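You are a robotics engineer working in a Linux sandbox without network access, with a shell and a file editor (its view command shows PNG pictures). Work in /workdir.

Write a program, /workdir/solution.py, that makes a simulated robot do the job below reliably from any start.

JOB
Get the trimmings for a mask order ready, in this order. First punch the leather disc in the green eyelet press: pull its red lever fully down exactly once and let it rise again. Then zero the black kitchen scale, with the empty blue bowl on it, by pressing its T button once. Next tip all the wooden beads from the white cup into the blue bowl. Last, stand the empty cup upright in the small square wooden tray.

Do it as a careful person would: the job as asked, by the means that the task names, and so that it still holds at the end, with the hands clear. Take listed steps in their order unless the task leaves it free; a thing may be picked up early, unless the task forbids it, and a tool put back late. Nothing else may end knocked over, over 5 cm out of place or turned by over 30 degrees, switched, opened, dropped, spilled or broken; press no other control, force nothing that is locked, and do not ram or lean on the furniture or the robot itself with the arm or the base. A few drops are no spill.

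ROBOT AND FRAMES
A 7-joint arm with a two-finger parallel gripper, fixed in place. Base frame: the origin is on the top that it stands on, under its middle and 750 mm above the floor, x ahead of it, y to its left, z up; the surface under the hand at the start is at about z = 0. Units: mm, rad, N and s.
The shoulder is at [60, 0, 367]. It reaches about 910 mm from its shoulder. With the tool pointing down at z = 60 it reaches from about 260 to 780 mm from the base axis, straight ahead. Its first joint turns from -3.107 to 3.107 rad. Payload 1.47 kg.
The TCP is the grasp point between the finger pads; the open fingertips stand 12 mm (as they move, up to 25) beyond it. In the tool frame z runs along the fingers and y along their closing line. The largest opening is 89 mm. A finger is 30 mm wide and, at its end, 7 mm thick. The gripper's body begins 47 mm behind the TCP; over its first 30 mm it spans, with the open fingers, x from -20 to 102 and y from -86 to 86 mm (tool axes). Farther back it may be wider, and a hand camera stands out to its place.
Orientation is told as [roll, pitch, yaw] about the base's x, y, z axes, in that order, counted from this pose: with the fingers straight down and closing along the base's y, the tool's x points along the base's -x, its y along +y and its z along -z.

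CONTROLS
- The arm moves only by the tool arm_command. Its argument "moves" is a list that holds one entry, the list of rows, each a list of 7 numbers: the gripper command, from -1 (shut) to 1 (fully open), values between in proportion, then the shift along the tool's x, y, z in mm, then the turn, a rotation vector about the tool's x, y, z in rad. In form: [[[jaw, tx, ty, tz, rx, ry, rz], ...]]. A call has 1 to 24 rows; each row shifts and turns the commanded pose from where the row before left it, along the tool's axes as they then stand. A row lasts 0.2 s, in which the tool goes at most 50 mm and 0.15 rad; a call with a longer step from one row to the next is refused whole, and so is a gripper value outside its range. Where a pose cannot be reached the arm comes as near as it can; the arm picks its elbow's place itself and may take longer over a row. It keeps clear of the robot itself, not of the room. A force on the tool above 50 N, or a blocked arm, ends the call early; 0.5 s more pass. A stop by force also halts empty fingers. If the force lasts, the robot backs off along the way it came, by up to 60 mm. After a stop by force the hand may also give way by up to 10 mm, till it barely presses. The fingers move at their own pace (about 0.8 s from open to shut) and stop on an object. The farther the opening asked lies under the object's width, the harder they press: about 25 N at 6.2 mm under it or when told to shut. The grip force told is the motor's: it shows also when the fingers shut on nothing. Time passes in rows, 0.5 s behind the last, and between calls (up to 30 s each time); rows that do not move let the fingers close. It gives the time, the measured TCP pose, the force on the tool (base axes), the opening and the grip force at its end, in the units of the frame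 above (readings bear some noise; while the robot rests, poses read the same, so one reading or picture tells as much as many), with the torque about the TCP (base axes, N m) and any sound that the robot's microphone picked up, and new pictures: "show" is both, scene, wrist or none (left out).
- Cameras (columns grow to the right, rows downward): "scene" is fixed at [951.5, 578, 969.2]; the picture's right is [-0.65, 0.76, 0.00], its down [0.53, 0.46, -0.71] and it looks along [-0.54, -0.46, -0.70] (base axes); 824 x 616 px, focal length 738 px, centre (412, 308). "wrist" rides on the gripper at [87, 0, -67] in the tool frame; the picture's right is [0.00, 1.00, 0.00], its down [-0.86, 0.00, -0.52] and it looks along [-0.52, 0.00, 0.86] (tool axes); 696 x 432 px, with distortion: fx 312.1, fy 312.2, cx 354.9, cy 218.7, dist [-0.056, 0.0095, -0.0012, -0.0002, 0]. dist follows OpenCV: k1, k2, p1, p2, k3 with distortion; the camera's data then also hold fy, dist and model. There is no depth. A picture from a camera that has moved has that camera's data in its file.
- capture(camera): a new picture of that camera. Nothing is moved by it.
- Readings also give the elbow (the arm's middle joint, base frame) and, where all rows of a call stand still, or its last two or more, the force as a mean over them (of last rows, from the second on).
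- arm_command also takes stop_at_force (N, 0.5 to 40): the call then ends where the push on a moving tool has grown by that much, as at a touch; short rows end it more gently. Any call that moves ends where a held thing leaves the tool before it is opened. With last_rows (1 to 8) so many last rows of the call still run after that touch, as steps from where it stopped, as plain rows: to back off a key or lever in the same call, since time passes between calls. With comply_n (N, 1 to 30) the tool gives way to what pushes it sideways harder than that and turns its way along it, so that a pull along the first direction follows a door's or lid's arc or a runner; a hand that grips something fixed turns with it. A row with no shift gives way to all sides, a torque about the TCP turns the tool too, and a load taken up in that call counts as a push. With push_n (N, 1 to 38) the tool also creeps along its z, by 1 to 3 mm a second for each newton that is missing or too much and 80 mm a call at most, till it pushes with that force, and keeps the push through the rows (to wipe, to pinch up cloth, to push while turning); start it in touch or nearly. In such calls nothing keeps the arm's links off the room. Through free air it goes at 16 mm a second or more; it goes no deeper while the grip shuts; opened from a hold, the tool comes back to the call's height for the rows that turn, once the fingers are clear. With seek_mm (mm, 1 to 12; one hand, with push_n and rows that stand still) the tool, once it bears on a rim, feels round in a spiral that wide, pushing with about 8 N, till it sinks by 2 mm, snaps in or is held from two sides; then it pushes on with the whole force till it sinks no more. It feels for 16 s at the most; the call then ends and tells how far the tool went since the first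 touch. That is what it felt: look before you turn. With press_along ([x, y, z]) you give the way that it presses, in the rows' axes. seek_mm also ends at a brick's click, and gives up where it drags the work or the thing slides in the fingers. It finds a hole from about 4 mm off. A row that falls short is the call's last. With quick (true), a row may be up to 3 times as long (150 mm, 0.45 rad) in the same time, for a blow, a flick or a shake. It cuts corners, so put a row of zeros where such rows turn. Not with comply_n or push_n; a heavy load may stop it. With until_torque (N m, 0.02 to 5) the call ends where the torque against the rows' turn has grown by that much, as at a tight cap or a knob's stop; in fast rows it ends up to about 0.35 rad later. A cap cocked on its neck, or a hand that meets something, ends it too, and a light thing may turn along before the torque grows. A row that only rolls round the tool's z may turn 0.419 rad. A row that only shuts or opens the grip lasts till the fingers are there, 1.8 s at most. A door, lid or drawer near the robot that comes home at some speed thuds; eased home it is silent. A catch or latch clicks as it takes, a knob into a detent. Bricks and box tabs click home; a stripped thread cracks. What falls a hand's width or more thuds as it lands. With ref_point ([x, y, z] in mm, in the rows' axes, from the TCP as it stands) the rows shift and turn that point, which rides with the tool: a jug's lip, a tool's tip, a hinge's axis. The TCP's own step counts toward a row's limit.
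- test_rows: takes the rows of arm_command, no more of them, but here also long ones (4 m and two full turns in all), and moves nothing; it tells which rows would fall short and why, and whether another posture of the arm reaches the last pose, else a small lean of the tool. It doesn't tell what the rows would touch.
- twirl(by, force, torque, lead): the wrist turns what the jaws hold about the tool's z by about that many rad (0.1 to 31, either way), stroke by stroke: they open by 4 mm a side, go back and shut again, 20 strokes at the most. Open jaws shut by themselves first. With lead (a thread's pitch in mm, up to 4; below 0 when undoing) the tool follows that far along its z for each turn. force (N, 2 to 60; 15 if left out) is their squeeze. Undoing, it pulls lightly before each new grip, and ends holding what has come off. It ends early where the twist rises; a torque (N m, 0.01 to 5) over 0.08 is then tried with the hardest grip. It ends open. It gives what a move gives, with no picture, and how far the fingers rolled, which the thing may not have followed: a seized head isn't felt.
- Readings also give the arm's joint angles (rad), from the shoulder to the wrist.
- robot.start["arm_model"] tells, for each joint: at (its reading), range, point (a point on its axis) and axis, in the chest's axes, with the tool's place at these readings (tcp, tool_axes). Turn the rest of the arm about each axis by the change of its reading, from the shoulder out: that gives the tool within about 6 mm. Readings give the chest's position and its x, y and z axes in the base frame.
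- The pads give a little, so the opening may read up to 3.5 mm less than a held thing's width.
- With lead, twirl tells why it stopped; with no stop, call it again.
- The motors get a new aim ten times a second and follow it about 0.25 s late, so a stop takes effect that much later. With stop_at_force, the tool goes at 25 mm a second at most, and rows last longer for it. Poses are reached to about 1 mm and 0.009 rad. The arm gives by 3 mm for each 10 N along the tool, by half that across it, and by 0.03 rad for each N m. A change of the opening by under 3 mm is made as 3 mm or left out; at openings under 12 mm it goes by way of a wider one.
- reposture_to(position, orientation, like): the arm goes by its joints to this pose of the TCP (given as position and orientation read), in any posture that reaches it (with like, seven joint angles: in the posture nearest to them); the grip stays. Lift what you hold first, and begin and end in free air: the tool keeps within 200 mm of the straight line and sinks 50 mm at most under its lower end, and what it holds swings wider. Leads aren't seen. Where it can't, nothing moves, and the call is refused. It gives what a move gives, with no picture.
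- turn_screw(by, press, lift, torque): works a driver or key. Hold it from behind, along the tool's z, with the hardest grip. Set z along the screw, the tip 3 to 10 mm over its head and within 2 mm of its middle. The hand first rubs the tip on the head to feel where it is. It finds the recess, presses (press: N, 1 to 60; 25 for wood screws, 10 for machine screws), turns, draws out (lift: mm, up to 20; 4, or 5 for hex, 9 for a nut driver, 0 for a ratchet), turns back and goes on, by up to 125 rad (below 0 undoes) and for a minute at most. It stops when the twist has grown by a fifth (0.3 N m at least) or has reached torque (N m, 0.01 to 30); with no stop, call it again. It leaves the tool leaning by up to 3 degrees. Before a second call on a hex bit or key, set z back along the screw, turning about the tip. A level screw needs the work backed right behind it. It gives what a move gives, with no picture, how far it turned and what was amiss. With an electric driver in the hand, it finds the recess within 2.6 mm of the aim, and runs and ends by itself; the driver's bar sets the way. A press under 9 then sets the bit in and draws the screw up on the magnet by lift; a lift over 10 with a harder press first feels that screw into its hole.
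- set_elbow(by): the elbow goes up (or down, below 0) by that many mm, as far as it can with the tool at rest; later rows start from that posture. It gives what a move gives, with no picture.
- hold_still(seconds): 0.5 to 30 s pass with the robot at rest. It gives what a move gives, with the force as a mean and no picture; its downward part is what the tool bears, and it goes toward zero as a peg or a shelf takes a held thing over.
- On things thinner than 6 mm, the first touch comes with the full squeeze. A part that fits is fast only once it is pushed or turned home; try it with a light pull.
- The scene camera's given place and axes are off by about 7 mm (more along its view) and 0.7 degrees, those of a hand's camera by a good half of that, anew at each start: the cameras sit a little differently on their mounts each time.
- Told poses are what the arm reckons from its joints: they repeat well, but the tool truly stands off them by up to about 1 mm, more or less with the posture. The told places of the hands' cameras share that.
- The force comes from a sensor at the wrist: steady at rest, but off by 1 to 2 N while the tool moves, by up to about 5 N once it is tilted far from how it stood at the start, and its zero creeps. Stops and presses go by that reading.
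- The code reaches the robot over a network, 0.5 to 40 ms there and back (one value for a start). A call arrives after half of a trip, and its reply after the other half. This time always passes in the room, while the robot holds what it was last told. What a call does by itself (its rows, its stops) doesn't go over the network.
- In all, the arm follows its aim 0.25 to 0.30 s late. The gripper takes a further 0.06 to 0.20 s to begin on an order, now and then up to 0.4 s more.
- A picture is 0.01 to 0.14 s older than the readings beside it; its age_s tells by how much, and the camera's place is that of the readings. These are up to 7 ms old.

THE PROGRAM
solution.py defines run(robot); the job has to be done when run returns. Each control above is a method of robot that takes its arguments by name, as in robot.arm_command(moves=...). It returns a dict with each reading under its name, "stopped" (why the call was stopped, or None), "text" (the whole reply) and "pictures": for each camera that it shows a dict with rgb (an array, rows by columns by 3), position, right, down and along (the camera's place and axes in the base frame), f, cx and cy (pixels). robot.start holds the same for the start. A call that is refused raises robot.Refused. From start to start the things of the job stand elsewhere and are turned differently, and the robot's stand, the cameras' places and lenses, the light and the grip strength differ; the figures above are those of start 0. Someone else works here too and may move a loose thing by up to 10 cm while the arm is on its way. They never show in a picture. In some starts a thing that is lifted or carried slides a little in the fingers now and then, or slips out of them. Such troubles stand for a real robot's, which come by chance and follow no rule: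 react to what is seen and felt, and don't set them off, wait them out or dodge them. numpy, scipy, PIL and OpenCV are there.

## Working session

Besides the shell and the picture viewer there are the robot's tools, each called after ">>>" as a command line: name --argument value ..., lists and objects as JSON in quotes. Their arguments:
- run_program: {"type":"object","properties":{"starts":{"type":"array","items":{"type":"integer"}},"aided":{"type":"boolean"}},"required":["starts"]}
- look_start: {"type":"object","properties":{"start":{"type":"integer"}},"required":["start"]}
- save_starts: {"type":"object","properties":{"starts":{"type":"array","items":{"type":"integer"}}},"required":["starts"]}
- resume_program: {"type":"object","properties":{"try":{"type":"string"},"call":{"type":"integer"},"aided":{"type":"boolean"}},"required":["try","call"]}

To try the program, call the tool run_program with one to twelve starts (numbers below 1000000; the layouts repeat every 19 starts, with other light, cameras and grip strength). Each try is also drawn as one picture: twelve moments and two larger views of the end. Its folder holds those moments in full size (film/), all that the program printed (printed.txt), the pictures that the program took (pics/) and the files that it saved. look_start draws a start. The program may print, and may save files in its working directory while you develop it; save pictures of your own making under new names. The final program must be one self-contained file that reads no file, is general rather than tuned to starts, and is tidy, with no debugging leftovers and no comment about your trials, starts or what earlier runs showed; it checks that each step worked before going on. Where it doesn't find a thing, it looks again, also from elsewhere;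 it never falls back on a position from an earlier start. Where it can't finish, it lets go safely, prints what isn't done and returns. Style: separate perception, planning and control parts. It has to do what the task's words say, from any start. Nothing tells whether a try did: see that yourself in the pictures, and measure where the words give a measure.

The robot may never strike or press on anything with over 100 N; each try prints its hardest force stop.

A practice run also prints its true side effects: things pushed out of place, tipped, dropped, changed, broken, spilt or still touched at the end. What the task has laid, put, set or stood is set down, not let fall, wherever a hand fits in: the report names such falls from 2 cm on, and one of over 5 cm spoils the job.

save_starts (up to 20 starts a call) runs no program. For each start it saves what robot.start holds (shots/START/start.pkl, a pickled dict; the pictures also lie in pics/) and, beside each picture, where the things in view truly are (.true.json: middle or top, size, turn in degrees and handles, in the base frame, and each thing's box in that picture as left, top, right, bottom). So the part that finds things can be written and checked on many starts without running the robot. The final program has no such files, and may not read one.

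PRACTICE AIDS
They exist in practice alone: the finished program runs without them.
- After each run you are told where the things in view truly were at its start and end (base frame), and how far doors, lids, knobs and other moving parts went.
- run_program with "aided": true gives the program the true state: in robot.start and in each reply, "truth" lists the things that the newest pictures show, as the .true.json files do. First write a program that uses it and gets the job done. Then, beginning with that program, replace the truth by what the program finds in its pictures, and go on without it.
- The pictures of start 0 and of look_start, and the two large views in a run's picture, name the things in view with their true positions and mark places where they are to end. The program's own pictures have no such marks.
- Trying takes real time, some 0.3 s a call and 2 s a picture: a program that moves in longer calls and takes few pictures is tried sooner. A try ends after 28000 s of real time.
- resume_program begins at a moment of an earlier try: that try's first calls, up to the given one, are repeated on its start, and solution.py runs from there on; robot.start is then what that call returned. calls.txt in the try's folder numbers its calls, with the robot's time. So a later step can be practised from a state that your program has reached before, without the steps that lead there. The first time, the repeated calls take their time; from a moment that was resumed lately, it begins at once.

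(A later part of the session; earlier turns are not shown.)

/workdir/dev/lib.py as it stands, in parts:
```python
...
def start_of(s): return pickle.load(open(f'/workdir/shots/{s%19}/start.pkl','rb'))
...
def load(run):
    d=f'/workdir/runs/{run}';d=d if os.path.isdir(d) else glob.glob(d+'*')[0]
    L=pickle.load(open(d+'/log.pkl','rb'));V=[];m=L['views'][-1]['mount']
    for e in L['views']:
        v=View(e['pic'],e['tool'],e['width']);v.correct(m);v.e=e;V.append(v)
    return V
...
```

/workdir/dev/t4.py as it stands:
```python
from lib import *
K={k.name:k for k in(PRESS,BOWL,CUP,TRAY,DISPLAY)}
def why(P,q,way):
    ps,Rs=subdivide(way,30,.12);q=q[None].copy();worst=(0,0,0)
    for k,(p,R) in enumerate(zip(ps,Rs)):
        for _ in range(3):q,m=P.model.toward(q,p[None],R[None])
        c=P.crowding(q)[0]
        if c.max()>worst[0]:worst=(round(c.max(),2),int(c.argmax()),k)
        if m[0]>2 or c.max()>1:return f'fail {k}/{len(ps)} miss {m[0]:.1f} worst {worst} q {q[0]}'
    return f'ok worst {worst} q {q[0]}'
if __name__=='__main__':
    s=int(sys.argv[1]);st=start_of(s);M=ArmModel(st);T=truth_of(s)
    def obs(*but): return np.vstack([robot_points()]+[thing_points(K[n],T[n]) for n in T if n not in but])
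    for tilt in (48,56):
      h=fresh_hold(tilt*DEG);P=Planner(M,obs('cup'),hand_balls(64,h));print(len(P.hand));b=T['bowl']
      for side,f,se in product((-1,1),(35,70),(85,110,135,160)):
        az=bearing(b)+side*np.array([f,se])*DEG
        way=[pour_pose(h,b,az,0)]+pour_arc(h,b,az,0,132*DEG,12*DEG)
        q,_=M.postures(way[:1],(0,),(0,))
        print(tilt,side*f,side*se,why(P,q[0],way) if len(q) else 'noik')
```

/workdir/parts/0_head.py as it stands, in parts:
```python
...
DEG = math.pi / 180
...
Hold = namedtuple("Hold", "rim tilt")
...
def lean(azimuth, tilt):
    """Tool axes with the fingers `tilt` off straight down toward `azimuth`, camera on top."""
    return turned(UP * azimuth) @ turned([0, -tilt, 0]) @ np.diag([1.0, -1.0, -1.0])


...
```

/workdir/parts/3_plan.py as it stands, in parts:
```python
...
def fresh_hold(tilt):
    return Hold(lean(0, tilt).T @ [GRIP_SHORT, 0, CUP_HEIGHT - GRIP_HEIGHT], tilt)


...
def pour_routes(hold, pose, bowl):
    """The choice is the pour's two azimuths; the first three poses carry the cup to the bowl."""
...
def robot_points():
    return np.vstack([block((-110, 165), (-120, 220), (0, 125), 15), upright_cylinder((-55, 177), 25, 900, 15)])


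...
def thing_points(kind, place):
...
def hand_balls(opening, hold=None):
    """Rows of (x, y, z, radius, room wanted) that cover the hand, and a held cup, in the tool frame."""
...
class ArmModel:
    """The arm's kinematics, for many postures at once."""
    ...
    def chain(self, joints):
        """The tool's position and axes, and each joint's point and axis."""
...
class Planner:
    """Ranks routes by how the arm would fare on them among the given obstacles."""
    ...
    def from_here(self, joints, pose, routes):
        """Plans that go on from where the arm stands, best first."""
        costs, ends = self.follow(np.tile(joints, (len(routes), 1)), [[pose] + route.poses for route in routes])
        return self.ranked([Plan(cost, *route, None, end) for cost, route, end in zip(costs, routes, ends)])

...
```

```bash
cd /workdir/dev && cat > t24.py <<'E'
from t4 import *
V=load('011_start26');pl=V[7].e['places'];pl['bowl']=np.array([692.7,114.7,0]);M=ArmModel(start_of(7))
q=np.array([-0.67,1.28,0.9,1.33,0.06,1.1,-1.92])
obs=np.vstack([robot_points()]+[thing_points(K[n],pl[n]) for n in pl if n!='cup']);tcp,R,_,_=M.chain(q[None]);pose=(tcp[0],R[0])
for dx,dz in ((0,0),(-2,-31)):
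    h=fresh_hold(56*DEG);h=Hold(h.rim+lean(0,h.tilt).T@[dx,0,dz],h.tilt);P=Planner(M,obs,hand_balls(64,h));R=pour_routes(h,pose,pl['bowl'])
    p=P.from_here(q,pose,R);print(dx,dz,len(p),p and round(p[0].cost,2))
    for k in (36,39,45,48):print('   ',R[k].choice/DEG,why(P,q,[pose]+R[k].poses))
E
python3 t24.py
```

```text
0 0 14 0.33
    [ 65.28 100.28] ok worst (0, 0, 0) q [ 0.6   1.44 -0.14  0.73 -1.03  1.68 -0.92]
    [ 65.28 130.28] ok worst (0, 0, 0) q [ 0.59  0.97 -0.1   1.59 -1.53  1.21 -0.6 ]
    [ 95.28 100.28] ok worst (0, 0, 0) q [ 0.58  1.44 -0.09  0.72 -1.08  1.7  -0.92]
    [ 95.28 130.28] ok worst (0, 0, 0) q [ 0.54  0.97 -0.04  1.59 -1.57  1.24 -0.6 ]
-2 -31 0 []
    [ 65.28 100.28] fail 0/37 miss 0.0 worst (np.float64(1.14), 32, 0) q [-0.67  1.28  0.9   1.33  0.06  1.1  -1.92]
    [ 65.28 130.28] fail 0/40 miss 0.0 worst (np.float64(1.14), 32, 0) q [-0.67  1.28  0.9   1.33  0.06  1.1  -1.92]
    [ 95.28 100.28] fail 0/29 miss 0.0 worst (np.float64(1.14), 32, 0) q [-0.67  1.28  0.9   1.33  0.06  1.1  -1.92]
    [ 95.28 130.28] fail 0/33 miss 0.0 worst (np.float64(1.14), 32, 0) q [-0.67  1.28  0.9   1.33  0.06  1.1  -1.92]
```

```bash
cd /workdir/dev && grep -E "move" ../runs/011_start26/events.txt | grep "t 137" | cut -c1-200; sed -i 's/^q=np.array.*/import re;l=[l for l in open("..\/runs\/011_start26\/events.txt") if " t 137." in l and "move" in l][0];q=np.array(re.search(r" q \\[(.*?)\\]",l)[1].split(),float)/' t24.py; python3 t24.py; python3 - <<'E'
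import pickle
L=pickle.load(open('/workdir/runs/014_start26/log.pkl','rb'));print(L['views'][0]['tool'][0],L['views'][0]['width'],L['views'][0]['places'])
E
```

```text
  move go<approach_bowl<pour<with_cup<tip_beads t 137.3 p [663.7 117.4 144.2] q [-0.69  1.23  0.93  1.36  0.07  1.11 -1.9 ] F [-0.2, -0.2, -1.4] w 64.1   
0 0 14 0.33
    [ 65.28 100.28] ok worst (0, 0, 0) q [ 0.6   1.44 -0.14  0.73 -1.03  1.68 -0.92]
    [ 65.28 130.28] ok worst (0, 0, 0) q [ 0.58  0.97 -0.09  1.59 -1.54  1.21 -0.6 ]
    [ 95.28 100.28] ok worst (0, 0, 0) q [ 0.58  1.44 -0.08  0.72 -1.08  1.7  -0.92]
    [ 95.28 130.28] ok worst (0, 0, 0) q [ 0.54  0.97 -0.04  1.59 -1.57  1.24 -0.6 ]
-2 -31 17 0.4
    [ 65.28 100.28] ok worst (np.float64(0.1), 40, 35) q [ 0.62  1.55 -0.12  0.53 -1.03  1.76 -0.98]
    [ 65.28 130.28] ok worst (np.float64(0.05), 16, 38) q [ 0.58  0.97 -0.03  1.61 -1.54  1.27 -0.59]
    [ 95.28 100.28] ok worst (np.float64(0.06), 16, 27) q [ 0.6   1.55 -0.07  0.53 -1.08  1.77 -0.98]
    [ 95.28 130.28] ok worst (np.float64(0.05), 16, 31) q [ 0.54  0.97  0.02  1.61 -1.57  1.3  -0.59]
[663.6 117.3 144.1] 64.1 {'press': array([375.4       , 402.7       ,  -0.78539816]), 'bowl': array([692.7, 114.7,   0. ]), "scale's display": array([731.5       ,  87.        ,  -0.78539816]), 'cup': array([239., 270.,   0.]), 'tray': array([ 612.        , -225.        ,   -1.01229097])}
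```

```bash
cd /workdir; ls runs | tail -20; wc -l parts/*; cat parts/0_head.py parts/1_see.py
```

```text
010_start11
010_start13
010_start15
010_start3
010_start6
010_start7
011_start11
011_start19
011_start20
011_start21
011_start22
011_start23
011_start24
011_start26
011_start27
011_start28
011_start29
011_start31
012_start21
014_start26
  140 parts/0_head.py
  334 parts/1_see.py
  130 parts/2_see.py
  406 parts/3_plan.py
  526 parts/4_control.py
 1536 total
"""Get the trimmings for a mask order ready.

Pull the eyelet press's lever, zero the scale, tip the beads into the bowl and stand
the cup in the tray. Lengths are in mm, angles in rad; a pose is (position, axes).
"""
import copy
import math
from collections import namedtuple
from dataclasses import dataclass
from itertools import product

import cv2
import numpy as np
from scipy.optimize import least_squares
from scipy.spatial import cKDTree
from scipy.spatial.transform import Rotation

# ======================================================================================
# Geometry, and the sizes of things
# ======================================================================================

DEG = math.pi / 180
UP = np.array([0.0, 0.0, 1.0])
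TOOL_AT_ZERO = np.diag([-1.0, 1.0, -1.0])
SHOULDER = np.array([60.0, 0.0, 367.0])
FULL_OPENING = 89.0
SHUT_FINGERTIP = np.array([-15.5, 0.0, 25.0])   # its lowest edge when the tool leans

# The press: origin under the lever's pivot, x the way the lever is pulled.
PIVOT_HEIGHT = 165.0
LEVER_UP, LEVER_DOWN = 15 * DEG, 80 * DEG       # from the vertical
HANDLE_SPAN, HANDLE_RADIUS = (121.0, 216.0), 11.7
LEVER_BAR = (-12, 12), (-12, 12), (0, 223)      # boxes are spans of x, y and z
PRESS_PLATE = (-97, 68), (-48, 48), (0, 14)
PRESS_FRAME = [((-80, -40), (-18, 18), (14, 145)), ((-80, 48), (-18, 18), (105, 145)),
               ((12, 48), (-18, 18), (14, 105)), ((-26, 26), (-18, 18), (140, 191))]

# The scale: origin in the middle of its display, x away from the bowl.
SCALE_HEIGHT = 18.0
SCALE_BODY = (-198, 22), (-85, 85), (0, SCALE_HEIGHT)
SCALE_PAN = (-190, -20), (-75, 75)              # where the bowl's middle may be
BUTTON = np.array([0.0, 55.5, 21.0])

BOWL_RADIUS, BOWL_RIM = 55.0, 64.0
CUP_RADIUS, CUP_FOOT_RADIUS, CUP_HEIGHT = 33.0, 26.0, 60.0
TRAY_SIDE, TRAY_FLOOR, TRAY_RIM = 105.0, 4.0, 12.0
TRAY_MIDDLE = (-20, 20), (-20, 20)              # where the cup's foot is clear of the rim

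# How the cup sits in the hand: its rim's middle in the tool frame, and the tool's tilt
# at which it is upright.
Hold = namedtuple("Hold", "rim tilt")


class Setback(Exception):
    """A step did not go as it should."""


def turned(vector):
    return Rotation.from_rotvec(vector).as_matrix()


def turn_between(axes, other):
    """Rotation vector from one set of axes to another, told in the first."""
    return Rotation.from_matrix(axes.T @ other).as_rotvec()


def heading(azimuth):
    return np.array([math.cos(azimuth), math.sin(azimuth), 0.0])


def bearing(point):
    """Azimuth of a point as seen from the shoulder."""
    return math.atan2(point[1] - SHOULDER[1], point[0] - SHOULDER[0])


def wrapped(angle):
    return (angle + math.pi) % (2 * math.pi) - math.pi


def apart(a, b):
    """Level distance of two points."""
    return math.hypot(a[0] - b[0], a[1] - b[1])


def at_height(point, z):
    return np.array([point[0], point[1], z], float)


def lean(azimuth, tilt):
    """Tool axes with the fingers `tilt` off straight down toward `azimuth`, camera on top."""
    return turned(UP * azimuth) @ turned([0, -tilt, 0]) @ np.diag([1.0, -1.0, -1.0])


def shifted(pose, by):
    return pose[0] + by, pose[1]


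def placed(points, place):
    """Points of a thing in the base frame; place is (x, y, yaw)."""
    c, s = math.cos(place[2]), math.sin(place[2])
    return np.asarray(points) @ np.array([[c, s, 0], [-s, c, 0], [0, 0, 1]]) + at_height(place, 0)


def subdivide(poses, shift, turn):
    """Positions and axes along straight moves through the poses, in steps no longer than given."""
    points, axes = [np.array([poses[0][0]])], [np.array([poses[0][1]])]
    for (p0, r0), (p1, r1) in zip(poses, poses[1:]):
        vector = turn_between(r0, r1)
        count = max(1, math.ceil(max(np.linalg.norm(p1 - p0) / shift, np.linalg.norm(vector) / turn)))
        share = np.arange(1, count + 1)[:, None] / count
        points.append(p0 + share * (p1 - p0))
        axes.append(r0 @ turned(share * vector))
    return np.concatenate(points), np.concatenate(axes)


def ring(radius, z, count=40):
    angles = np.arange(count) * 2 * math.pi / count
    return np.column_stack([radius * np.cos(angles), radius * np.sin(angles), np.full(count, z)])


def slab(length, width, z, corner, middle=0.0):
    """Outline of a rectangle with rounded corners, counter-clockwise."""
    arcs = []
    for k, (sx, sy) in enumerate([(1, 1), (-1, 1), (-1, -1), (1, -1)]):
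        centre = np.array([middle + sx * (length / 2 - corner), sy * (width / 2 - corner), z])
        arcs += [centre + corner * heading((k + part) * math.pi / 2) for part in (0, 1 / 3, 2 / 3, 1)]
    return np.array(arcs)


def block(xs, ys, zs, step=None):
    """Corners of a box or, with a step, points that fill it."""
    spans = [np.linspace(a, b, math.ceil((b - a) / step) + 1 if step else 2) for a, b in (xs, ys, zs)]
    return np.stack(np.meshgrid(*spans), -1).reshape(-1, 3)


def on_lever(points, angle=LEVER_UP):
    """Points told along the lever (z from the pivot outward) in the press's frame."""
    return np.asarray(points) @ turned([0, angle, 0]).T + UP * PIVOT_HEIGHT


# ======================================================================================
# Perception
# ======================================================================================

WORK_AREA = ((100.0, 1020.0), (-600.0, 600.0))
OUTLINE_SAMPLES = 60

# A part is a convex body, the mix of red, green and blue in which it stands out, the share
# of its outline that has to be in view, and the convex bodies that may hide it.
Part = namedtuple("Part", "vertices mix needed screens", defaults=[0.6, ()])
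Sighting = namedtuple("Sighting", "place support")


@dataclass(eq=False)
class Kind:
    """What a thing looks like."""
    name: str
    top: np.ndarray     # its top outline
    period: float       # the turn after which that repeats; 0 if it is round
    parts: list
    tint: tuple         # the range of (mix - grey) / grey for the colour of its first part


GREY, WHITE = (1 / 3, 1 / 3, 1 / 3), (0, 0, 1)
RED, TEAL, BLUE, WOOD = (2, -2, 0), (-1, 2, 0), (-1, 0, 2), (2, 0, -1)
PLATE_TOP, TRAY_TOP = slab(162, 95, 13.5, 5, middle=-14.5), slab(TRAY_SIDE, TRAY_SIDE, TRAY_RIM, 11)
DISPLAY_TOP = slab(25, 61, SCALE_HEIGHT + 0.5, 0.5)
HANDLE = Part(on_lever(np.vstack([ring(HANDLE_RADIUS, z, 16) for z in HANDLE_SPAN])), RED)
CUP_BODY = np.vstack([ring(CUP_RADIUS, CUP_HEIGHT), ring(CUP_FOOT_RADIUS, 0)])
BOWL_BODY = np.vstack([ring(BOWL_RADIUS, BOWL_RIM), ring(48, 42), ring(24, SCALE_HEIGHT)])

PLATE = Part(np.vstack([PLATE_TOP, PLATE_TOP * [1, 1, 0.2]]), TEAL, 0.5,
             [block(*solid) for solid in PRESS_FRAME] + [on_lever(block(*LEVER_BAR))])

PRESS = Kind("press", PLATE_TOP, 2 * math.pi, [PLATE, HANDLE], (0.03, 9))
BOWL = Kind("bowl", ring(BOWL_RADIUS, BOWL_RIM), 0, [Part(BOWL_BODY, BLUE)], (0.03, 9))
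CUP = Kind("cup", ring(CUP_RADIUS, CUP_HEIGHT), 0, [Part(CUP_BODY, WHITE)], (-1, 1))
TRAY = Kind("tray", TRAY_TOP, math.pi / 2,
            [Part(np.vstack([TRAY_TOP, slab(97, 97, 0, 9)]), WOOD)], (0.12, 9))
DISPLAY = Kind("scale's display", DISPLAY_TOP, math.pi, [Part(DISPLAY_TOP, GREY, 0.55)], (-1, 1))


def hand_bodies(opening):
    """Convex bodies, in the tool frame, of what the hand's camera sees of the hand."""
    bodies = [block((-25, 25), (-55, 55), (-60, -47))]
    inner, tip = opening / 2, 25 - 13 * (opening / FULL_OPENING) ** 2
    for side in (1, -1):
        knuckle = block((-15, 15), (inner, inner + 20), (tip - 55, tip - 40))
        bodies.append(block((-16, 16), (inner, inner + 11), (tip - 45, tip)) * [1, side, 1])
        bodies.append(np.vstack([knuckle, block((-12, 12), (25, 86), (-65, -58))]) * [1, side, 1])
    return bodies


class View:
    """One picture of the hand's camera, with the pose that the tool had."""

    def __init__(self, picture, tool, opening):
        self.rgb = np.asarray(picture["rgb"], np.float32)
        self.tool, self.opening = tool, opening
        left, _, right = np.linalg.svd(np.array([picture[k] for k in ("right", "down", "along")], float))
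        self.told = np.array(picture["position"], float), left @ right
        self.origin, self.axes = self.told
        self.focal = np.array([picture["f"], picture.get("fy", picture["f"])], float)
        self.centre = np.array([picture["cx"], picture["cy"]], float)
        self.distortion = np.array(picture.get("dist", np.zeros(5)), float)
        self.channels = {}
        self.clear = np.ones(self.rgb.shape[:2], np.uint8)
        for body in hand_bodies(opening):
            self.clear &= 1 - self.cover(body @ tool[1].T + tool[0], 11)

    def correct(self, mount):
        """Apply the mount's error: a shift in mm and a turn in mrad, in the camera's axes."""
        self.origin = self.told[0] + mount[:3] @ self.told[1]
        self.axes = turned(mount[3:] * 1e-3) @ self.told[1]

    def project(self, points):
        local = (np.asarray(points, float) - self.origin) @ self.axes.T
        depth = np.maximum(local[..., 2], 1e-3)
        x, y = np.clip(local[..., 0] / depth, -2, 2), np.clip(local[..., 1] / depth, -2, 2)
        k1, k2, p1, p2, k3 = self.distortion
        r2 = x * x + y * y
        gain = 1 + r2 * (k1 + r2 * (k2 + r2 * k3))
        bent = [x * gain + 2 * p1 * x * y + p2 * (r2 + 2 * x * x), y * gain + p1 * (r2 + 2 * y * y) + 2 * p2 * x * y]
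        return np.stack(bent, -1) * self.focal + self.centre

    def on_level(self, pixels, z):
        """Where the rays through the pixels meet the height z."""
        bent = ((pixels - self.centre) / self.focal).reshape(-1, 1, 2)
        flat = cv2.undistortPoints(bent, np.eye(3), self.distortion).reshape(-1, 2)
        rays = np.column_stack([flat, np.ones(len(flat))]) @ self.axes
        return self.origin + rays * ((z - self.origin[2]) / rays[:, 2:])

    def cover(self, body, margin):
        """Mask of the pixels that a convex body covers."""
        mask = np.zeros(self.clear.shape, np.uint8)
        hull = cv2.convexHull(np.round(self.project(body)).astype(np.int32))
        cv2.fillConvexPoly(mask, hull, 1)
        cv2.polylines(mask, [hull], True, 1, 2 * margin + 1)
        return mask

    def without(self, body, margin):
        """This view with what a body covers left out."""
        view = copy.copy(self)
        view.clear = self.clear & (1 - self.cover(body, margin))
        return view

    def whole(self):
        """This view with nothing left out, for what lies before the fingers."""
        view = copy.copy(self)
        view.clear = np.ones_like(self.clear)
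        return view

    def channel(self, mix):
        if mix not in self.channels:
            mixed = np.maximum(self.rgb @ np.array(mix, np.float32), 0)
            self.channels[mix] = cv2.GaussianBlur(mixed, (0, 0), 0.6)
        return self.channels[mix]

    @staticmethod
    def sample(image, pixels, how=cv2.INTER_LINEAR):
        grid = np.atleast_2d(pixels[..., 0]).astype(np.float32), np.atleast_2d(pixels[..., 1]).astype(np.float32)
        return cv2.remap(image, *grid, how).reshape(pixels.shape[:-1] + image.shape[2:])

    def shows(self, pixels):
        inside = np.all((pixels > 2) & (pixels < np.array(self.clear.shape[::-1]) - 3), -1)
        return inside & (self.sample(self.clear, pixels, cv2.INTER_NEAREST) > 0)

    def from_above(self, mix, grid):
        """The picture laid on a grid of points, and where it shows them."""
        pixels = self.project(grid)
        return self.sample(self.channel(mix), pixels), self.shows(pixels)


def level_grid(area, z, step):
    xs, ys = np.meshgrid(np.arange(*area[0], step), np.arange(*area[1], step))
    return np.stack([xs, ys, np.full(xs.shape, float(z))], -1)


def around(point, radius):
    return (point[0] - radius, point[0] + radius), (point[1] - radius, point[1] + radius)


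def band_pass(image, coarse):
    return cv2.GaussianBlur(image, (0, 0), 1) - cv2.GaussianBlur(image, (0, 0), coarse)


def contrast(inside, outside):
    return (inside - outside) / (inside + outside + 20)


# ---- The camera's mount, from the table's pattern as several views show it ----

def table_pattern(view, grid):
    """Band-passed top view of the table, and where nothing else is in it."""
    light, shown = view.from_above(GREY, grid)
    pattern = band_pass(np.log(light + 8), 7)
    steep = np.linalg.norm(grid[..., :2] - view.origin[:2], axis=-1) < 1.3 * view.origin[2]
    return pattern, shown & steep & (np.abs(pattern) < 0.45)


def pattern_shifts(first, second, reach, half=18):
    """Rows of (column, row, column shift, row shift) for patches found in both patterns."""
    usable = cv2.erode((first[1] & second[1]).astype(np.uint8), np.ones((2 * half + 1,) * 2, np.uint8))
    wide, found = half + reach, []
    for row, col in product(*(range(wide, size - wide, 20) for size in usable.shape)):
        if not usable[row, col]:
            continue
        match = cv2.matchTemplate(second[0][row - wide:row + wide + 1, col - wide:col + wide + 1],
                                  first[0][row - half:row + half + 1, col - half:col + half + 1],
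                                  cv2.TM_CCOEFF_NORMED)
        _, peak, _, (x, y) = cv2.minMaxLoc(match)
        if peak < 0.7 or not (0 < x < 2 * reach and 0 < y < 2 * reach):
            continue
        before, after = match[[y, y - 1], [x - 1, x]], match[[y, y + 1], [x + 1, x]]
        sharpness = 2 * peak - before - after
        if sharpness.min() > 0.01:
            found.append([col, row, *(np.array([x, y]) - reach + (after - before) / (2 * sharpness))])
    return np.array(found).reshape(-1, 4)


def fit_mount(views, mount, reaches):
    """The mount error with which the views agree best on the table."""
    step = 1.5
    grid = level_grid(WORK_AREA, 0, step)
    for reach in reaches:
        for view in views:
            view.correct(mount)
        patterns, pairs = [table_pattern(view, grid) for view in views], []
        for i, j in product(range(len(views)), repeat=2):
            shifts = pattern_shifts(patterns[i], patterns[j], reach) if i < j else ()
            if len(shifts):
                here = grid[shifts[:, 1].astype(int), shifts[:, 0].astype(int)]
                there = here + np.pad(shifts[:, 2:] * step, ((0, 0), (0, 1)))
                pairs.append((views[i], views[i].project(here), views[j], views[j].project(there)))

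        def misfit(error):
            for view in views:
                view.correct(error)
            gaps = [(a.on_level(u, 0) - b.on_level(v, 0))[:, :2].ravel() for a, u, b, v in pairs]
            return np.concatenate(gaps + [error / [3, 3, 3, 5, 5, 5]])

        for scale in (3.0, 0.8):
            mount = least_squares(misfit, mount, loss="cauchy", f_scale=scale).x
    for view in views:
        view.correct(mount)
    return mount


# ---- Finding things by their outlines ----

def along_outline(corners, count):
    """Even samples of a convex polygon: the corners beside each, its share between them, its normal."""
    edges = np.roll(corners, -1, 0) - corners
    lengths = np.linalg.norm(edges, axis=1) + 1e-9
    ends = np.cumsum(lengths)
    way = (np.arange(count) + 0.5) / count * ends[-1]
    k = np.searchsorted(ends, way)
    normals = edges[k][:, ::-1] * [1, -1] / lengths[k, None]
    normals *= np.sign(np.sum(normals * (corners[k] - corners.mean(0)), 1))[:, None]
    return k, (k + 1) % len(corners), (1 - (ends[k] - way) / lengths[k])[:, None], normals


def outline_votes(view, kind, area, step, keep):
    """The places at which most of the kind's top outline is brighter inside than outside."""
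    grid = level_grid(area, kind.top[0, 2], step)
    light, shown = view.from_above(kind.parts[0].mix, grid)
    a, b, share, normals = along_outline(kind.top[:, :2], 32)
    points = kind.top[a, :2] * (1 - share) + kind.top[b, :2] * share
    pad = math.ceil(np.linalg.norm(points, axis=1).max() / step) + 4
    padded = np.pad(np.where(shown, light, np.nan), pad, constant_values=np.nan)
    rows, cols = light.shape
    best, best_yaw = np.zeros(light.shape), np.zeros(light.shape)
    for yaw in np.arange(0, kind.period or 1e-3, 6 * DEG):
        axes = turned(UP * yaw)[:2, :2]
        votes = np.zeros(light.shape, np.float32)
        for point, normal in zip(points @ axes.T / step + pad, normals @ axes.T):
            (x0, y0), (x1, y1) = np.round([point - 1.4 * normal, point + 1.6 * normal]).astype(int)
            edge = contrast(padded[y0:y0 + rows, x0:x0 + cols], padded[y1:y1 + rows, x1:x1 + cols])
            votes += np.where(np.isnan(edge), 0.06, np.clip(edge, 0, 0.3))
        best_yaw[votes > best] = yaw
        best = np.maximum(best, votes)
    places = []
    for _ in range(keep):
        row, col = np.unravel_index(best.argmax(), best.shape)
        if best[row, col] < 0.3 * 0.3 * len(points):
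            break
        places.append(np.array([*grid[row, col, :2], best_yaw[row, col]]))
        cv2.circle(best, (int(col), int(row)), int(20 / step), 0, -1)
    return places


def seek_edges(view, part, to_base, reach):
    """Silhouette points of a part that the view shows, with the edges found within reach of them."""
    pixels = view.project(to_base(part.vertices))
    hull = cv2.convexHull(pixels.astype(np.float32), returnPoints=False)[:, 0]
    a, b, share, normals = along_outline(pixels[hull], OUTLINE_SAMPLES)
    points = part.vertices[hull[a]] * (1 - share) + part.vertices[hull[b]] * share
    expected = view.project(to_base(points))
    offsets = np.arange(-reach - 1.5, reach + 1.6, 0.25)
    lines = expected[:, None] + offsets[:, None] * normals[:, None]
    shown = view.shows(lines[:, [0, len(offsets) // 2, -1]]).all(1)
    for body in part.screens:
        shown &= view.sample(view.cover(to_base(body), 3), expected, cv2.INTER_NEAREST) == 0
    light = view.sample(view.channel(part.mix), lines)
    inside, outside, offsets = light[:, :-12], light[:, 12:], offsets[6:-6]
    pick = ((inside - outside) / np.sqrt(inside + outside + 20) * (1 - 0.3 * (offsets / reach) ** 2)).argmax(1)
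    strong = contrast(inside, outside)[np.arange(len(pick)), pick] > 0.08
    good = shown & strong & (np.abs(offsets[pick]) < reach)
    return points[good], (expected + offsets[pick, None] * normals)[good], normals[good], shown.sum()


def fit_parts(views, parts, mover, values, stiffness=0.01, reaches=(9, 5, 3)):
    """Fit the values from which mover(points, values) puts the parts into the base frame.

    The stiffness holds them to those given. Also gives, for each part, the share of its
    outline that edges bear out.
    """
    start = np.array(values, float)
    for reach in reaches:
        found = [(k, view, *seek_edges(view, part, lambda p: mover(p, values), reach))
                 for view, (k, part) in product(views, enumerate(parts))]

        def gaps(trial):
            return [np.sum((view.project(mover(points, trial)) - edges) * normals, 1)
                    for _, view, points, edges, normals, _ in found]

        values = least_squares(lambda trial: np.concatenate(gaps(trial) + [(trial - start) * stiffness]),
                               values, loss="cauchy", x_scale="jac", max_nfev=12).x
    borne, shown = np.zeros(len(parts)), np.zeros(len(parts))
    for (k, view, *_, count), gap in zip(found, gaps(values)):
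        size = np.ptp(view.project(mover(parts[k].vertices, values)), axis=0).min()
        borne[k] += np.sum(np.abs(gap) < 1.2 + 0.006 * size)
        shown[k] += count
    return values, borne / np.maximum(shown, [part.needed * OUTLINE_SAMPLES for part in parts])


def tint(views, kind, place):
    """How much the colour just inside the kind's top outline leans toward its mix."""
    middle = kind.top.mean(0)
    points = placed(np.vstack([middle + (kind.top - middle) * share for share in (0.7, 0.85)]), place)
    values = []
    for view in views:
        pixels = view.project(points)
        colours = view.sample(view.rgb, pixels)[view.shows(pixels)]
        values += list(colours @ kind.parts[0].mix / (colours.mean(1) + 1) - 1)
    return np.percentile(values, 65) if values else -9


def examine(views, kind, place):
    """Fit a kind of thing near a place; the support is 0 if it has the wrong colour."""
    values, support = fit_parts(views, kind.parts, lambda points, v: placed(points, v) + UP * v[3],
                                np.r_[place, 0], stiffness=np.array([0.01, 0.01, 0.01, 0.4]))
    place = values[:3]
    fitting = abs(values[3]) < 8 and kind.tint[0] < tint(views, kind, place) < kind.tint[1]
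    return Sighting(place, support.min() * fitting)


def search(views, kind, area=WORK_AREA, step=3.0, least=0.6):
    """The place (x, y, yaw) of the best match for a kind of thing, or None."""
    tried, best = [], Sighting(None, least)
    for view in views:
        for place in outline_votes(view, kind, area, step, keep=4):
            turns = (0, math.pi) if kind is PRESS else (0,)
            for turn in turns:
                middle = kind.top.mean(0)
                guess = np.array([*(placed(middle, place) - placed(middle, [0, 0, place[2] + turn]))[:2],
                                  place[2] + turn])
                if any(apart(guess, other) < 5 and abs(wrapped(guess[2] - other[2])) < 0.1 for other in tried):
                    continue
                tried.append(guess)
                best = max(best, examine(views, kind, guess), key=lambda sighting: sighting.support)
    return best.place
```

```bash
cd /workdir; cat parts/2_see.py
```

```text
def relocate(views, kind, place):
    """Where a thing is now that was at the given place; None if the views don't show it."""
    sighting = examine(views, kind, place)
    if sighting.support > 0.8:
        return sighting.place
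    found = search(views, kind, around(place, 190), 1.5 if kind is DISPLAY else 2.5, max(0.6, sighting.support))
    return sighting.place if found is None and sighting.support > 0.6 else found


# ---- Closer looks: the lever, the display and the cup in the hand ----

def lever_is_up(views, press):
    shift, support = fit_parts(views, [HANDLE], lambda points, by: placed(points, press + [*by, 0]), np.zeros(2))
    return support[0] > 0.5 and np.linalg.norm(shift) < 10


def facing_away(display, bowl):
    """The display's place with its x axis pointing away from the bowl."""
    flipped = (display[:2] - bowl[:2]) @ heading(display[2])[:2] < 0
    return display + [0, 0, math.pi * flipped]


def lies_within(point, place, area):
    """Whether a point lies in an area that is told in the frame of a thing at the given place."""
    local = placed(at_height(point - place, 0), [0, 0, -place[2]])
    return all(low < value < high for value, (low, high) in zip(local, area))


def find_button(view, display):
    """The middle of the letter T, if it shows about where the display's place puts it."""
    grid = placed(level_grid(around(BUTTON, 26), BUTTON[2], 0.5), display)
    light, shown = view.from_above(GREY, grid)
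    letter = np.zeros((27, 27), np.float32)
    letter[5:22, 4:8] = letter[11:16, 4:23] = 1
    match = cv2.matchTemplate(band_pass(light, 4), band_pass(letter, 4), cv2.TM_CCOEFF_NORMED)
    _, peak, _, (col, row) = cv2.minMaxLoc(match)
    return grid[row + 13, col + 13] if peak > 0.56 and shown[row + 13, col + 13] else None


def reads_zero(view, display):
    """Whether the text is as short as "0 g"; None if it can't be made out."""
    step = 0.5
    light, shown = view.from_above(GREY, placed(level_grid(((-8, 5), (-27, 27)), SCALE_HEIGHT, step), display))
    paper = cv2.dilate(light, np.ones((25, 25), np.uint8))
    darkness = 1 - light.min(1) / (paper.max(1) + 1)
    if not shown.all() or darkness.max() < 0.15:
        return None
    inked = np.flatnonzero(darkness > 0.5 * darkness.max())
    span, middle = (inked[-1] - inked[0]) * step, (inked[-1] + inked[0]) / 2 * step - 27
    return bool(span < 36) if span > 24 and abs(middle) < 3.5 else None


def held_points(points, hold, tool):
    """Points of the held cup in the base frame."""
    return ((points - UP * CUP_HEIGHT) @ lean(0, hold.tilt) + hold.rim) @ tool[1].T + tool[0]


def measure_hold(view, hold):
    """How the cup sits between the fingers, also if it has slid; None if its rim isn't seen there."""
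    def mover(points, rim):
        return held_points(points, Hold(rim, hold.tilt), view.tool)

    axis, upward = UP @ lean(0, hold.tilt), UP @ view.tool[1]
    found, least = None, 0.5
    for distance, way in [(0, axis), *product((10, 20, 30, 40, -10), (axis, upward, (axis + upward) / 2))]:
        rim, (support,) = fit_parts([view.whole()], CUP.parts, mover, hold.rim - distance * way, reaches=(16, 9, 5, 3))
        if support > least:
            found, least = Hold(rim, hold.tilt), support + 0.05
        if support > 0.78:
            break
    return found


def beads_in_cup(view, hold):
    """Whether anything of a bead's size, coloured or dark, shows inside the held cup."""
    inside = view.cover(held_points(ring(CUP_RADIUS - 7, CUP_HEIGHT), hold, view.tool), 0)
    rgb, grey = cv2.GaussianBlur(view.rgb, (0, 0), 1.5), cv2.GaussianBlur(view.channel(GREY), (0, 0), 1.5)
    warmth = (rgb[..., 0] - rgb[..., 2]) / (rgb[..., 0] + 25)
    dark = grey + 8 < 0.52 * (cv2.morphologyEx(grey, cv2.MORPH_CLOSE, disc(35)) + 8)
    spots = ((warmth > 0.39) | dark) * inside * view.clear
    return bool(cv2.morphologyEx(spots, cv2.MORPH_OPEN, disc(9)).any())


# ---- Whatever else stands on the table ----

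def disc(size):
    return cv2.getStructuringElement(cv2.MORPH_ELLIPSE, (size, size))


def thing_bodies(kind, place):
    """Convex bodies that make up a thing."""
    if kind is PRESS:
        bodies = [block(*PRESS_PLATE)] + PLATE.screens
    else:
        bodies = [block(*SCALE_BODY) if kind is DISPLAY else kind.parts[0].vertices]
    return [placed(body, place) for body in bodies]


def clutter_heights(views, known, grid):
    """Over each point of the grid, the height at which the views agree on some edge; 0 for the table."""
    levels, edges = np.arange(0, 91, 6), []
    for view in views:
        light = np.log(view.channel(GREY) + 20)
        unknown = np.max([view.cover(body, 8) for body in known], 0) == 0
        edges.append(np.where(unknown, band_pass(light, 4), np.nan))
    agreement = []
    for z in levels:
        laid = []
        for view, image in zip(views, edges):
            pixels = view.project(grid + UP * z)
            steep = np.linalg.norm(grid[..., :2] - view.origin[:2], axis=-1) < 1.1 * view.origin[2]
            laid.append(np.where(view.shows(pixels) & steep, view.sample(image, pixels), np.nan))
        count, total, power = np.sum(~np.isnan(laid), 0), np.nansum(laid, 0), np.nansum(np.square(laid), 0)
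        shared = (total ** 2 - power) / np.maximum(count - 1, 1) * (count >= 3)
        agreement.append(cv2.blur(shared, (7, 7)) / (cv2.blur(power, (7, 7)) + 0.01))
    agreement = np.array(agreement)
    raised = (agreement.max(0) > 0.4) & (agreement.max(0) > agreement[:2].max(0) + 0.15)
    return levels[agreement.argmax(0)] * cv2.morphologyEx(raised.astype(np.uint8), cv2.MORPH_OPEN, disc(3))


def clutter_points(views, known):
    """Points that fill what stands on the table besides the known bodies; tall things get a margin."""
    grid = level_grid(WORK_AREA, 0, 3)
    heights, points = clutter_heights(views, known, grid), []
    for z in range(12, 91, 6):
        filled = cv2.dilate((heights >= z).astype(np.uint8), disc(7 if z >= 60 else 1))
        points.append(grid[::2, ::2][filled[::2, ::2] > 0] + UP * (z + 4))
    return np.vstack(points)
```

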